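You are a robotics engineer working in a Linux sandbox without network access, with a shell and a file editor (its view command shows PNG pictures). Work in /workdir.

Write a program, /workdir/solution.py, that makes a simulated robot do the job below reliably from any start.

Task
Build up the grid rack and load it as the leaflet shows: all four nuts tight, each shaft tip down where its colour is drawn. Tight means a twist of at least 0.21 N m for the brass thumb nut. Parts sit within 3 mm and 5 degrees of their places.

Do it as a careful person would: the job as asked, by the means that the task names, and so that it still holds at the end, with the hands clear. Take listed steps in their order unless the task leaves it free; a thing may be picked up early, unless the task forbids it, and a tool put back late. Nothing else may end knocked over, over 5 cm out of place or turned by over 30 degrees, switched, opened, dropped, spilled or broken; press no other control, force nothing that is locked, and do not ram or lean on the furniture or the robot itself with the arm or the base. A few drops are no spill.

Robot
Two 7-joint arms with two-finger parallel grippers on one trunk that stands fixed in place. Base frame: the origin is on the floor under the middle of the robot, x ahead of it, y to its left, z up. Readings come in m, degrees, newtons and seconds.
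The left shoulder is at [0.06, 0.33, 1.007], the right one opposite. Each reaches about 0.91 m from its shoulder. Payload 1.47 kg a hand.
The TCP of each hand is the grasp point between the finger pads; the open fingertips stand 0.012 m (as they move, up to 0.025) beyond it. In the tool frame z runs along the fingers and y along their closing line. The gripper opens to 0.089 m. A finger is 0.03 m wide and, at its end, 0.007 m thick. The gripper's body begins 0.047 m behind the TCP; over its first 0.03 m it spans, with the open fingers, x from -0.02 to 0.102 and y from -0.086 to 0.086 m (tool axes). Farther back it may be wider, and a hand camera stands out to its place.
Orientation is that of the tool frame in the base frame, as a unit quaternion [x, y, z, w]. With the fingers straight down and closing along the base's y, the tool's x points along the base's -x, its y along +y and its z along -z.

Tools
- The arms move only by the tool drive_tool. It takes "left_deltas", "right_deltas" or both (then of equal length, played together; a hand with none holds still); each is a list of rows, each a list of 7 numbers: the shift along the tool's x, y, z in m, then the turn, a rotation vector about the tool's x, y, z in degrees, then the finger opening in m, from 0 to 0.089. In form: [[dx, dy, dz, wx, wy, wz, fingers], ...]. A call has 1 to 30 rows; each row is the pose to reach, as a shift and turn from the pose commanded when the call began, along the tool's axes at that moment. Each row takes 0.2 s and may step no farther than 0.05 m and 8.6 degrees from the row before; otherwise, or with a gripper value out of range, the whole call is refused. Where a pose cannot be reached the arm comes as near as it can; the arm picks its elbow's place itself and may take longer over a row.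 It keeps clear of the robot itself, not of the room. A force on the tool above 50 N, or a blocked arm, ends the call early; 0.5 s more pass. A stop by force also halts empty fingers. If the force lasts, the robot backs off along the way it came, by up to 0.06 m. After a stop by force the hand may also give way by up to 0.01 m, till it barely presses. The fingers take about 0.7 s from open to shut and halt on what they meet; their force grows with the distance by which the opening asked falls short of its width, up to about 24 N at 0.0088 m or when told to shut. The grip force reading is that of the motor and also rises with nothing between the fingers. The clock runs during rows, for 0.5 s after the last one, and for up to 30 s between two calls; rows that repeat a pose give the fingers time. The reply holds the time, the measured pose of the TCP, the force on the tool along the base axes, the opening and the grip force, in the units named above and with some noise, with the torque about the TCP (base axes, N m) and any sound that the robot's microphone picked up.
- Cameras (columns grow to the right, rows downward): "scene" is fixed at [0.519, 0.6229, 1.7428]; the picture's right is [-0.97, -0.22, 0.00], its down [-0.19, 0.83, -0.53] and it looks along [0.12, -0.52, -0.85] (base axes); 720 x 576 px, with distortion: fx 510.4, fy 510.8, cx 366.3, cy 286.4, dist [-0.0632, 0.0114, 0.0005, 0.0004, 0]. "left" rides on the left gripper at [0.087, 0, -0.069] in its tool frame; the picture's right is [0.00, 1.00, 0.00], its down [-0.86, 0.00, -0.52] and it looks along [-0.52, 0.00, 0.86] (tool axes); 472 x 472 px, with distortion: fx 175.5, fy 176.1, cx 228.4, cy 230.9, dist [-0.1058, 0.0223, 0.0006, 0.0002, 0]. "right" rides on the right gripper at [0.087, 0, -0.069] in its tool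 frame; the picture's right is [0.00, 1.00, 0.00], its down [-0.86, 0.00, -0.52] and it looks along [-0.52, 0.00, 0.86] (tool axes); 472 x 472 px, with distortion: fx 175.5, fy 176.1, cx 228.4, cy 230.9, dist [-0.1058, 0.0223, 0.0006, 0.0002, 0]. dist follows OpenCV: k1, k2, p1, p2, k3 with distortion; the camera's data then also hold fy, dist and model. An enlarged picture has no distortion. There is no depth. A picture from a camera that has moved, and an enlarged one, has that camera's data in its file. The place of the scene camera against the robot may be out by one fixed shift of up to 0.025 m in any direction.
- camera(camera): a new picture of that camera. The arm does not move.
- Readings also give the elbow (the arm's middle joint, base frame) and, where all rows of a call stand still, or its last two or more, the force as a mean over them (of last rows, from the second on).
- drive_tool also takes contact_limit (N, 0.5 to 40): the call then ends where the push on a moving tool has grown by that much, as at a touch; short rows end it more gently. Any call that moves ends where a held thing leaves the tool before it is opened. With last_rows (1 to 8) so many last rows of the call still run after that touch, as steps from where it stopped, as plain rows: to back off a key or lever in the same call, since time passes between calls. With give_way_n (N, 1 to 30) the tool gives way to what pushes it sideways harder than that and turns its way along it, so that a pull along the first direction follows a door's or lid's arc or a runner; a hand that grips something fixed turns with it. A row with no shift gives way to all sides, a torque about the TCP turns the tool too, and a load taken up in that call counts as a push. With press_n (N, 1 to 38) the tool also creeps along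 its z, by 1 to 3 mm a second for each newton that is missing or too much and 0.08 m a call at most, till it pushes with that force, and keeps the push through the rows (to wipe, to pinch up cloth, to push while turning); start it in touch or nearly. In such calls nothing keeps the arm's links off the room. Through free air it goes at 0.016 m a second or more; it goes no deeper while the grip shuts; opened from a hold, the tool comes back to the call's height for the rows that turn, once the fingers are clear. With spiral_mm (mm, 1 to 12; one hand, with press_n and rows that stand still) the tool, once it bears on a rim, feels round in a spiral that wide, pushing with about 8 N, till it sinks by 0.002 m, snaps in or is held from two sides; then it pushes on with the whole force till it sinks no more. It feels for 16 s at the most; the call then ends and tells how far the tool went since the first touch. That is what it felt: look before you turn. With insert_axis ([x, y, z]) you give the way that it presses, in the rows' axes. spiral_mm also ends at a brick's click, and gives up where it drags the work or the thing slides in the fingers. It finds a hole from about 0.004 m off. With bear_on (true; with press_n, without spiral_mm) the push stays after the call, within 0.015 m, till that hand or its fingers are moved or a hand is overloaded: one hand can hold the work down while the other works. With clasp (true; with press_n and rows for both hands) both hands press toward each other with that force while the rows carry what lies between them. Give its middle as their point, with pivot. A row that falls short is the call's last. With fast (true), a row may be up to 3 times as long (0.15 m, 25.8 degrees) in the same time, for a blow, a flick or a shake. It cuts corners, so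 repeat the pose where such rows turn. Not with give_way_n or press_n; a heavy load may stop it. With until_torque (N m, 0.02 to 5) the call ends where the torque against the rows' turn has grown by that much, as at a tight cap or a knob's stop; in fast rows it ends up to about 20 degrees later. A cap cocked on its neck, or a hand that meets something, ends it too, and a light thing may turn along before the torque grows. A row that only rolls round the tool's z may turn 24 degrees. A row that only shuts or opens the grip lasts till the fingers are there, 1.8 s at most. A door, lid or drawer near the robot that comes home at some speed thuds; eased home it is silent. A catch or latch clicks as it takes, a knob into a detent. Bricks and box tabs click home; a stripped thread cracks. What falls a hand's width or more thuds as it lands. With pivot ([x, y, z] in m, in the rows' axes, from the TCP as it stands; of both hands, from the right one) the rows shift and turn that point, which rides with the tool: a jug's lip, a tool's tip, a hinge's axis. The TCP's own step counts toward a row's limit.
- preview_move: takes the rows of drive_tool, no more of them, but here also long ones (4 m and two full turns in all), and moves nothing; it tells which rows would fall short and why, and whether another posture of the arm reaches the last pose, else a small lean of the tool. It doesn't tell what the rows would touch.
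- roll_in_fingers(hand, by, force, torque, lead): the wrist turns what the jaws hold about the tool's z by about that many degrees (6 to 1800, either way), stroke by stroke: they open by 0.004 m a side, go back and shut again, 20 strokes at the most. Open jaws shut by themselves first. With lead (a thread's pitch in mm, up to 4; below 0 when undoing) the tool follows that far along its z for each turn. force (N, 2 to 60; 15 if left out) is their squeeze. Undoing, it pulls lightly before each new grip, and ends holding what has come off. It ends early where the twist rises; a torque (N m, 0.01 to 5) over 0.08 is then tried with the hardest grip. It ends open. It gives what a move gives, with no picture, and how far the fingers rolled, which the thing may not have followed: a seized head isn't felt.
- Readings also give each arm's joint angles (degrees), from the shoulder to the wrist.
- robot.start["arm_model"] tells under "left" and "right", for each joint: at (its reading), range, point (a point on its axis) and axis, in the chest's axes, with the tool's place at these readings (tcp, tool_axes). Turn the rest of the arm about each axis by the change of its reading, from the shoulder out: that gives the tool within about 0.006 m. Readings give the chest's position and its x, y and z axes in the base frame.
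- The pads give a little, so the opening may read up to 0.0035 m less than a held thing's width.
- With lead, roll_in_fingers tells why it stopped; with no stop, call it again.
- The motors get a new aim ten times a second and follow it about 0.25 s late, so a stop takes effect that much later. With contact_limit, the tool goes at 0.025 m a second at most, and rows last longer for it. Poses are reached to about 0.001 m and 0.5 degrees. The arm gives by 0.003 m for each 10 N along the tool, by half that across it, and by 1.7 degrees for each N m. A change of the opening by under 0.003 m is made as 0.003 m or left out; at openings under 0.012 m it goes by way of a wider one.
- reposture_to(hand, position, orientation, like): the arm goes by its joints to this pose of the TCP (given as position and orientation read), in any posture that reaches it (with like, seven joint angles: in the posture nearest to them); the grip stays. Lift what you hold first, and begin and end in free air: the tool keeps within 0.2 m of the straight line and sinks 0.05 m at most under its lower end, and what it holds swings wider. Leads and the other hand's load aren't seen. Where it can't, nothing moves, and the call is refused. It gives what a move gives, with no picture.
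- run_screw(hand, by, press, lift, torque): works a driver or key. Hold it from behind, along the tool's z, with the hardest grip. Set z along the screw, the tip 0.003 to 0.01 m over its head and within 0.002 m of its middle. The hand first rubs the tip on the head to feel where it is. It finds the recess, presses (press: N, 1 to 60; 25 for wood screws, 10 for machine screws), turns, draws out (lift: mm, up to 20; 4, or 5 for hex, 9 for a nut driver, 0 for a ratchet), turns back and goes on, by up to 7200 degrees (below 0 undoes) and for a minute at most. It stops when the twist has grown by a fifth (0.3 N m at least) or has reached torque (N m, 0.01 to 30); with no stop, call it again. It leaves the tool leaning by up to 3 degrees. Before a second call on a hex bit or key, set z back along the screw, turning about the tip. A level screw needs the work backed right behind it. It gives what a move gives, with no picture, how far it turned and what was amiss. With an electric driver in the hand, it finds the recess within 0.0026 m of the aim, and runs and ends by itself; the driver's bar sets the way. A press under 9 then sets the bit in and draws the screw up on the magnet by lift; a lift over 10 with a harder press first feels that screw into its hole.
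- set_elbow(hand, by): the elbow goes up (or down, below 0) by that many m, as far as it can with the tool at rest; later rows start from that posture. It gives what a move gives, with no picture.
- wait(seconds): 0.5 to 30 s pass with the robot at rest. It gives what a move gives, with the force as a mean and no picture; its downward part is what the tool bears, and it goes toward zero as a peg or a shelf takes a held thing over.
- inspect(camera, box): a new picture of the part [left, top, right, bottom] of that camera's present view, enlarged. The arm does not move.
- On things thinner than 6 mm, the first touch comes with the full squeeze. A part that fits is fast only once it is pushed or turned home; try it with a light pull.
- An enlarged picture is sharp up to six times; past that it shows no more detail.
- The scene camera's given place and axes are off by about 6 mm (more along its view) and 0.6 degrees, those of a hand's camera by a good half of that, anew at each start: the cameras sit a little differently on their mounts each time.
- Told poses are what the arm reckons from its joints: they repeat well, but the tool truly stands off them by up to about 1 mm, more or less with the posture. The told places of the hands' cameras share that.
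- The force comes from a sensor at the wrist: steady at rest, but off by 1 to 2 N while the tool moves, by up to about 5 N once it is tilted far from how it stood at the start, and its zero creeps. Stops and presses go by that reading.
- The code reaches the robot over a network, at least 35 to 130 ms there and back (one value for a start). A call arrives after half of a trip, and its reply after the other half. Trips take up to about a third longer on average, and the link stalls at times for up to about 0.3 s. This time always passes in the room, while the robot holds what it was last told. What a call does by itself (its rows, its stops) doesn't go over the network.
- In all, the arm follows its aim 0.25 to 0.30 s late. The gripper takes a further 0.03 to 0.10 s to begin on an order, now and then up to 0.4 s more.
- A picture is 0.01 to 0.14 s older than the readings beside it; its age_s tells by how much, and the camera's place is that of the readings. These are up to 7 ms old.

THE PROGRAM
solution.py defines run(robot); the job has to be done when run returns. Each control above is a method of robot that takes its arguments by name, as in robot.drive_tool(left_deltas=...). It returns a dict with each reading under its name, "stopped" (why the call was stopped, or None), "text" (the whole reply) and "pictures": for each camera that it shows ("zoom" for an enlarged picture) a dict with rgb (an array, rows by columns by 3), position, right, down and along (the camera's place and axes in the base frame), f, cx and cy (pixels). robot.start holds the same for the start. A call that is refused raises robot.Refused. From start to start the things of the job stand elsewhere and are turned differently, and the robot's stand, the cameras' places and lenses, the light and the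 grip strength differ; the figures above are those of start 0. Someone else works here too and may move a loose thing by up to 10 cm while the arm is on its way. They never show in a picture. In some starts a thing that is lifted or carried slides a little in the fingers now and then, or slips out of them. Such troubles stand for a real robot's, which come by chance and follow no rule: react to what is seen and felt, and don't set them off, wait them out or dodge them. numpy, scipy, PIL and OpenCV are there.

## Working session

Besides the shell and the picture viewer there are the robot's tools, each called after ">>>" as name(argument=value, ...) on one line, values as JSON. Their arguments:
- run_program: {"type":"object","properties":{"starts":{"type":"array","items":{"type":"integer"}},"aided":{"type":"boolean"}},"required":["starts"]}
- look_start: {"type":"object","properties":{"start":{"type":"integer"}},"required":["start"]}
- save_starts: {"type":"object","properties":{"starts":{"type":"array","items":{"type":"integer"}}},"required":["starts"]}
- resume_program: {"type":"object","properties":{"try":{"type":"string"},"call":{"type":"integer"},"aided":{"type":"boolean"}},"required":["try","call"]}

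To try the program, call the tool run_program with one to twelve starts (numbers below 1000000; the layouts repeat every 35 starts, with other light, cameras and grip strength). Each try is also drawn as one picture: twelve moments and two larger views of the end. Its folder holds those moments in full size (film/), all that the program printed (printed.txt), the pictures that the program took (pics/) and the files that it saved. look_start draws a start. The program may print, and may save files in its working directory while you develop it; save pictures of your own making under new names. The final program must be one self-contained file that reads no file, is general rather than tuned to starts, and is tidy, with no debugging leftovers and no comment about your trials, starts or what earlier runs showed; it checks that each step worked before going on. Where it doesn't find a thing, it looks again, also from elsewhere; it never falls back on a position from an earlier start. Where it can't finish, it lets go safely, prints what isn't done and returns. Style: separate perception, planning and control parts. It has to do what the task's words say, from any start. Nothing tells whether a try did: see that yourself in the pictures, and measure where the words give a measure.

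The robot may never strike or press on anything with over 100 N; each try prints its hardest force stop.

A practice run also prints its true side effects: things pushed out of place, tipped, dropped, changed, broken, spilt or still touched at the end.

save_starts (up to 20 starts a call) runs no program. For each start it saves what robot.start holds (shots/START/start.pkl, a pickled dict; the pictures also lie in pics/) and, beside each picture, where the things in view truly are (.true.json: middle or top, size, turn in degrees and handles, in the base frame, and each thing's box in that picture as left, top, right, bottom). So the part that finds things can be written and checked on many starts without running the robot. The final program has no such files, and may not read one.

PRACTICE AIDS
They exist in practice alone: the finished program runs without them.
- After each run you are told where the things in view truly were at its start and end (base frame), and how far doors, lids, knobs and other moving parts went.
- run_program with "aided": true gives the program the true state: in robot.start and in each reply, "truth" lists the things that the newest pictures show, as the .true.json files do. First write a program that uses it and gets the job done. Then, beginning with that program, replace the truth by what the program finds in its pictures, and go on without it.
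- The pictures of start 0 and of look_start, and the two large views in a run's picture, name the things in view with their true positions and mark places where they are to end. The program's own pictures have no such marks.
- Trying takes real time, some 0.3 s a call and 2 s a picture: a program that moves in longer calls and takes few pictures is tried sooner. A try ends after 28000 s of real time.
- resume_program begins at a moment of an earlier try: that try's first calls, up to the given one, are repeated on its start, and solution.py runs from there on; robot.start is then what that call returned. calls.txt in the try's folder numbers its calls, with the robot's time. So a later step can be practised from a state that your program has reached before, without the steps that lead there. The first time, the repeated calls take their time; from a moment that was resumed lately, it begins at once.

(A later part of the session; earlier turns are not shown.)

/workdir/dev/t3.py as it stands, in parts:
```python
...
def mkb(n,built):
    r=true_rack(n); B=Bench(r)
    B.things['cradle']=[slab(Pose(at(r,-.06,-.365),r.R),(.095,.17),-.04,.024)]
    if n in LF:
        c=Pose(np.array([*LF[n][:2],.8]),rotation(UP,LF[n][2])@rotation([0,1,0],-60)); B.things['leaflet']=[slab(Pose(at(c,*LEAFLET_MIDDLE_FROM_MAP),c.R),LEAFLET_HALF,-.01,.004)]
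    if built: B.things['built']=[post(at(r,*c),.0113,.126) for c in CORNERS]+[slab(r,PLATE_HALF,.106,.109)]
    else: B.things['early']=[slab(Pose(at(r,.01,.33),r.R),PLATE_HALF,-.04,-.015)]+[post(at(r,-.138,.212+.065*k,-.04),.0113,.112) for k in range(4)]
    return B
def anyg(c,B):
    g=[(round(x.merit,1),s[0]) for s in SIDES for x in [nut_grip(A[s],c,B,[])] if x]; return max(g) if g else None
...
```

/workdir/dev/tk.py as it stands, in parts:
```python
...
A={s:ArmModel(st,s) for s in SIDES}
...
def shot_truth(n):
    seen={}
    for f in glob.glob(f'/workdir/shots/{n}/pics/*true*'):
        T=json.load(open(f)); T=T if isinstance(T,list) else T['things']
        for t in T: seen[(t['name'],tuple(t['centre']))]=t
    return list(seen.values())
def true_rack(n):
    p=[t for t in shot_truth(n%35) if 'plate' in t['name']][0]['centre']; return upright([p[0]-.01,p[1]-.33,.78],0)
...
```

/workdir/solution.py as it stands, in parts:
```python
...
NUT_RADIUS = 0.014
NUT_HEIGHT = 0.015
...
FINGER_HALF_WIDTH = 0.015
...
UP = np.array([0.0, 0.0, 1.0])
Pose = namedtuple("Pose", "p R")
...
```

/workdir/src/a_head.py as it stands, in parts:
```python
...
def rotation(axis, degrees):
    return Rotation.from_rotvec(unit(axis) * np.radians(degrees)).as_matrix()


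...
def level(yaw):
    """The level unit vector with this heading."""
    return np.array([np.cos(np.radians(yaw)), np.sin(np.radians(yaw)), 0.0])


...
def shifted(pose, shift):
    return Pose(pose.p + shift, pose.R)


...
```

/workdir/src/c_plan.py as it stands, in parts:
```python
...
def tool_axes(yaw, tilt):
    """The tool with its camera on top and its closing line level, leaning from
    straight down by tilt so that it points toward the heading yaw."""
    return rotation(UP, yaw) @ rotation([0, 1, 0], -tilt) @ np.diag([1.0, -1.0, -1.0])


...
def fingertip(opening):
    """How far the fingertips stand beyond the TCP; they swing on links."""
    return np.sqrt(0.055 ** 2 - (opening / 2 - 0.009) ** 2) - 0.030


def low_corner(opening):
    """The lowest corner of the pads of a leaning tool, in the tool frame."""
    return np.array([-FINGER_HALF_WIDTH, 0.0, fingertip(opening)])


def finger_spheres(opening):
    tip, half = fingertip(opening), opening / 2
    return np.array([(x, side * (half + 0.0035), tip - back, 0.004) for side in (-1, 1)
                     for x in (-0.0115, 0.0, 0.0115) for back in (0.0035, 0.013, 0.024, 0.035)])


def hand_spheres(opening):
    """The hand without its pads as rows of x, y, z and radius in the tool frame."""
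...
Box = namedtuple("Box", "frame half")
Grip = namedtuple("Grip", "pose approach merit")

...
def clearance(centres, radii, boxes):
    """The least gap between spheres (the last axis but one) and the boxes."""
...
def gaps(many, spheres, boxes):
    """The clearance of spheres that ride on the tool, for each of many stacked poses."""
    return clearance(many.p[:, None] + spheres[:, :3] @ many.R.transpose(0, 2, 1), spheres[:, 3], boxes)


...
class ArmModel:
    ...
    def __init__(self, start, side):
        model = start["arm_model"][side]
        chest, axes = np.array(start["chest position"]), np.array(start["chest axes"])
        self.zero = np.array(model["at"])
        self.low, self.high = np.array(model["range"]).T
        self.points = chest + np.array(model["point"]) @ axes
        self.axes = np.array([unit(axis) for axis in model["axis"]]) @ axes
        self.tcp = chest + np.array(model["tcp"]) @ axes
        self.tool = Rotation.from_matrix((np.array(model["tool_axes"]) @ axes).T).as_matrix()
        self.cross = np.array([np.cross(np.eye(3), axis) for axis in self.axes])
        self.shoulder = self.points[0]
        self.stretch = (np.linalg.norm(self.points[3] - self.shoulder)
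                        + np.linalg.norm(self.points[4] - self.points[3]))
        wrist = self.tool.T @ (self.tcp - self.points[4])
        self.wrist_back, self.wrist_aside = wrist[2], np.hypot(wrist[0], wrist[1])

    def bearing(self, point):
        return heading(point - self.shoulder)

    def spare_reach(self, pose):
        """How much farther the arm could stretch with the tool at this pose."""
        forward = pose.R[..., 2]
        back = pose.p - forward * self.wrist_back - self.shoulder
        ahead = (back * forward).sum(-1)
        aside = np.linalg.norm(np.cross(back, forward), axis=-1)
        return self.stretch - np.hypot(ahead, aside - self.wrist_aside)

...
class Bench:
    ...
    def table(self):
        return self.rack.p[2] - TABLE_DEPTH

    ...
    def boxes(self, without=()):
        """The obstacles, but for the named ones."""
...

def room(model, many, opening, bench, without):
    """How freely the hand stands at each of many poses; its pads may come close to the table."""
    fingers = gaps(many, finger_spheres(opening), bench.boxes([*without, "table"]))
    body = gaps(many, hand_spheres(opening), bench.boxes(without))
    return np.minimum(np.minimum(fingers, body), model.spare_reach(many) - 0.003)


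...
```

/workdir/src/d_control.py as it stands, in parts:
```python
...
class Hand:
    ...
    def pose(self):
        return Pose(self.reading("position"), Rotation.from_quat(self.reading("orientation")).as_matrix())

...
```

```bash
cd /workdir/src; python3 - <<'E'
s=open('c_plan.py').read()
s=s[:s.index('def room(')]
s=s.replace('Grip = namedtuple("Grip", "pose approach merit")','Grip = namedtuple("Grip", "side pose approach space merit")\nDrag = namedtuple("Drag", "side pose shift merit")')
s=s.replace('''        model = start["arm_model"][side]
''','''        self.side, model = side, start["arm_model"][side]
''')
s+='''def room(model, many, opening, bench):
    """How freely the hand stands at each of many poses; its pads may come close to the table."""
    fingers = gaps(many, finger_spheres(opening), bench.boxes(["table"]))
    body = gaps(many, hand_spheres(opening), bench.boxes())
    return np.minimum(np.minimum(fingers, body), model.spare_reach(many) - 0.002)


def withdrawn(pose, distance, rise):
    """A pose, or many, drawn back along the fingers and raised."""
    return Pose(pose.p - pose.R[..., 2] * distance + UP * rise, pose.R)


def among(many, index):
    return Pose(many.p[index], many.R[index])


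NUT_OPENING = 0.037
NUT_PAD_HEIGHT = 0.003
LEAST_SPACE = 0.0025
GRIP_ANGLES = np.array(list(itertools.product(range(-90, 91, 10), range(10, 66, 5))), float)
GRIP_AXES = np.array([tool_axes(swing, tilt) for swing, tilt in GRIP_ANGLES])
DRAG_AXES = np.concatenate([GRIP_AXES @ rotation(UP, roll) for roll in range(-90, 91, 15)])


def nut_pads(tilt):
    """The point of the tool frame that stands on a nut's axis, level with the pads' lowest corner."""
    inward = FINGER_HALF_WIDTH * np.clip(1 - np.asarray(tilt) / 35, 0.1, 1)
    slope = np.radians(tilt)
    return low_corner(2 * NUT_RADIUS) + (inward * np.array([np.cos(slope), 0 * slope, np.sin(slope)])).T


def nut_grips(model, nut, bench):
    """Ways for one arm to take the nut whose top is at this point, best first."""
    axes = rotation(UP, model.bearing(nut)) @ GRIP_AXES
    swing, tilt = GRIP_ANGLES.T
    poses = Pose(nut + UP * (NUT_PAD_HEIGHT - NUT_HEIGHT) - (axes @ nut_pads(tilt)[:, :, None])[:, :, 0], axes)
    comfort = -np.abs(swing) / 25 - np.abs(tilt - 45) / 12
    chosen = np.argsort(-np.minimum(room(model, poses, NUT_OPENING, bench), 0.012) * 1000 - comfort)[:20]
    poses, comfort = among(poses, chosen), comfort[chosen]
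    grips = []
    for back, rise in ((0.0, 0.05), (0.04, 0.025)):
        space = np.min([room(model, withdrawn(poses, back * share, rise * share), NUT_OPENING, bench)
                        for share in (0, 0.3, 0.6, 1)], axis=0)
        merit = np.minimum(space, 0.012) * 1000 + comfort - back * 10 - 20 * (space < LEAST_SPACE)
        grips += [Grip(model.side, among(poses, k), withdrawn(among(poses, k), back, rise), space[k], merit[k])
                  for k in range(len(space))]
    return sorted(grips, key=lambda grip: -grip.merit)


def nut_space(models, nut, bench):
    """How much room the roomiest grip on a nut leaves."""
    return max(grip.space for model in models for grip in nut_grips(model, nut, bench))


def nut_is_free(points, bench, gap):
    """Whether a nut on the table keeps this gap to all things with its top at each of the points."""
    centres = (points - UP * NUT_HEIGHT / 2)[:, None]
    return clearance(centres, np.array([NUT_RADIUS]), bench.boxes(["table"])) > gap


def nut_drags(models, nut, bench):
    """Ways to hook a corner of the shut fingers into a nut's bore and drag it to more room, best first."""
    corners = np.array([(x * FINGER_HALF_WIDTH, y * FINGER_THICKNESS, fingertip(0.0)) for x in (-1, 1) for y in (-1, 1)])
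    shifts = [level(yaw) * length for yaw in range(0, 360, 20) for length in (0.02, 0.04, 0.07, 0.11)]
    shifts = [shift for shift in shifts if nut_is_free(nut + np.outer(np.linspace(0.4, 1, 7), shift), bench, 0.003).all()]
    before, drags = nut_space(models, nut, bench), []
    for model in models:
        axes = rotation(UP, model.bearing(nut)) @ DRAG_AXES
        spots = corners @ axes.transpose(0, 2, 1)
        poses = Pose(nut - spots[np.arange(len(spots)), spots[:, :, 2].argmin(1)], axes)
        space = np.min([room(model, shifted(poses, UP * rise), 0.0, bench) for rise in (-0.001, 0.03)], axis=0)
        poses = among(poses, [k for k in np.argsort(-space)[:60] if space[k] > LEAST_SPACE])
        for shift in shifts if len(poses.p) else []:
            way = [shift * share - UP * 0.001 for share in np.linspace(0, 1, 7)] + [UP * 0.03, shift + UP * 0.03]
            space = np.min([room(model, shifted(poses, step), 0.0, bench) for step in way], axis=0)
            after = nut_space(models, nut + shift, bench) if space.max() > LEAST_SPACE else before
            if after > before + 0.002:
                merit = min(space.max(), 0.007) + min(after, 0.01) - 0.02 * np.linalg.norm(shift)
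                drags.append(Drag(model.side, among(poses, space.argmax()), shift, merit))
    return sorted(drags, key=lambda drag: -drag.merit)


'''
open('c_plan.py','w').write(s)
E
cd ../dev; python3 - <<'E'
s=open('t3.py').read()
s=s[:s.index('def anyg')]+'''M=list(A.values())
def solve(c,B0,B1):
    out=[]
    for k in range(4):
        a,b=nut_space(M,c,B1),nut_space(M,c,B0); out.append('built %.0f early %.0f'%(a*1e3,b*1e3))
        if max(a,b)>.004: break
        d=nut_drags(M,c,B0)
        if not d: out.append('STUCK' if max(a,b)<LEAST_SPACE else 'tight'); break
        out.append('drag %s %s'%(d[0].side[0],(d[0].shift[:2]*1e3).round())); c=c+d[0].shift
    return out
if __name__=='__main__':
  for n in range(20):
    B0,B1=mkb(n,0),mkb(n,1)
    for t in shot_truth(n):
        if 'nut' not in t['name']: continue
        c=np.array(t['centre'])+UP*.0075; t0=time.time()
        if nut_space(M,c,B1)<.008: print(n,(c-B0.rack.p)[:2].round(3),solve(c,B0,B1),round(time.time()-t0))
  print(sorted((np.array(t['centre'])-true_rack(n).p)[:2].round(2).tolist() for n in range(20) for t in shot_truth(n) if 'nut' in t['name'] and t['centre'][0]>true_rack(n).p[0]-.1))
'''
open('t3.py','w').write(s)
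E
python3 t3.py | sed 's/np.float64//g; s/, /,/g'
```

```text
1 [ 0.118 -0.206] ['built 0 early 5'] 0
4 [0.11  0.022] ['built -28 early -1','drag l [10. 17.]','built -26 early 8'] 2
10 [-0.108 -0.05 ] ['built 6 early 6'] 0
12 [0.147 0.119] ['built -6 early -0','drag l [31. 26.]','built 14 early 11'] 4
18 [0.11 0.1 ] ['built -13 early -8','drag l [12. 69.]','built 19 early 16'] 1
19 [0.143 0.021] ['built -34 early 14'] 0
[[-0.07,0.2],[-0.01,0.22],[0.08,-0.29],[0.08,-0.23],[0.1,-0.25],[0.1,0.23],[0.11,0.02],[0.11,0.1],[0.12,-0.21],[0.13,-0.18],[0.14,-0.26],[0.14,0.02],[0.15,0.12],[0.16,-0.2]]
```

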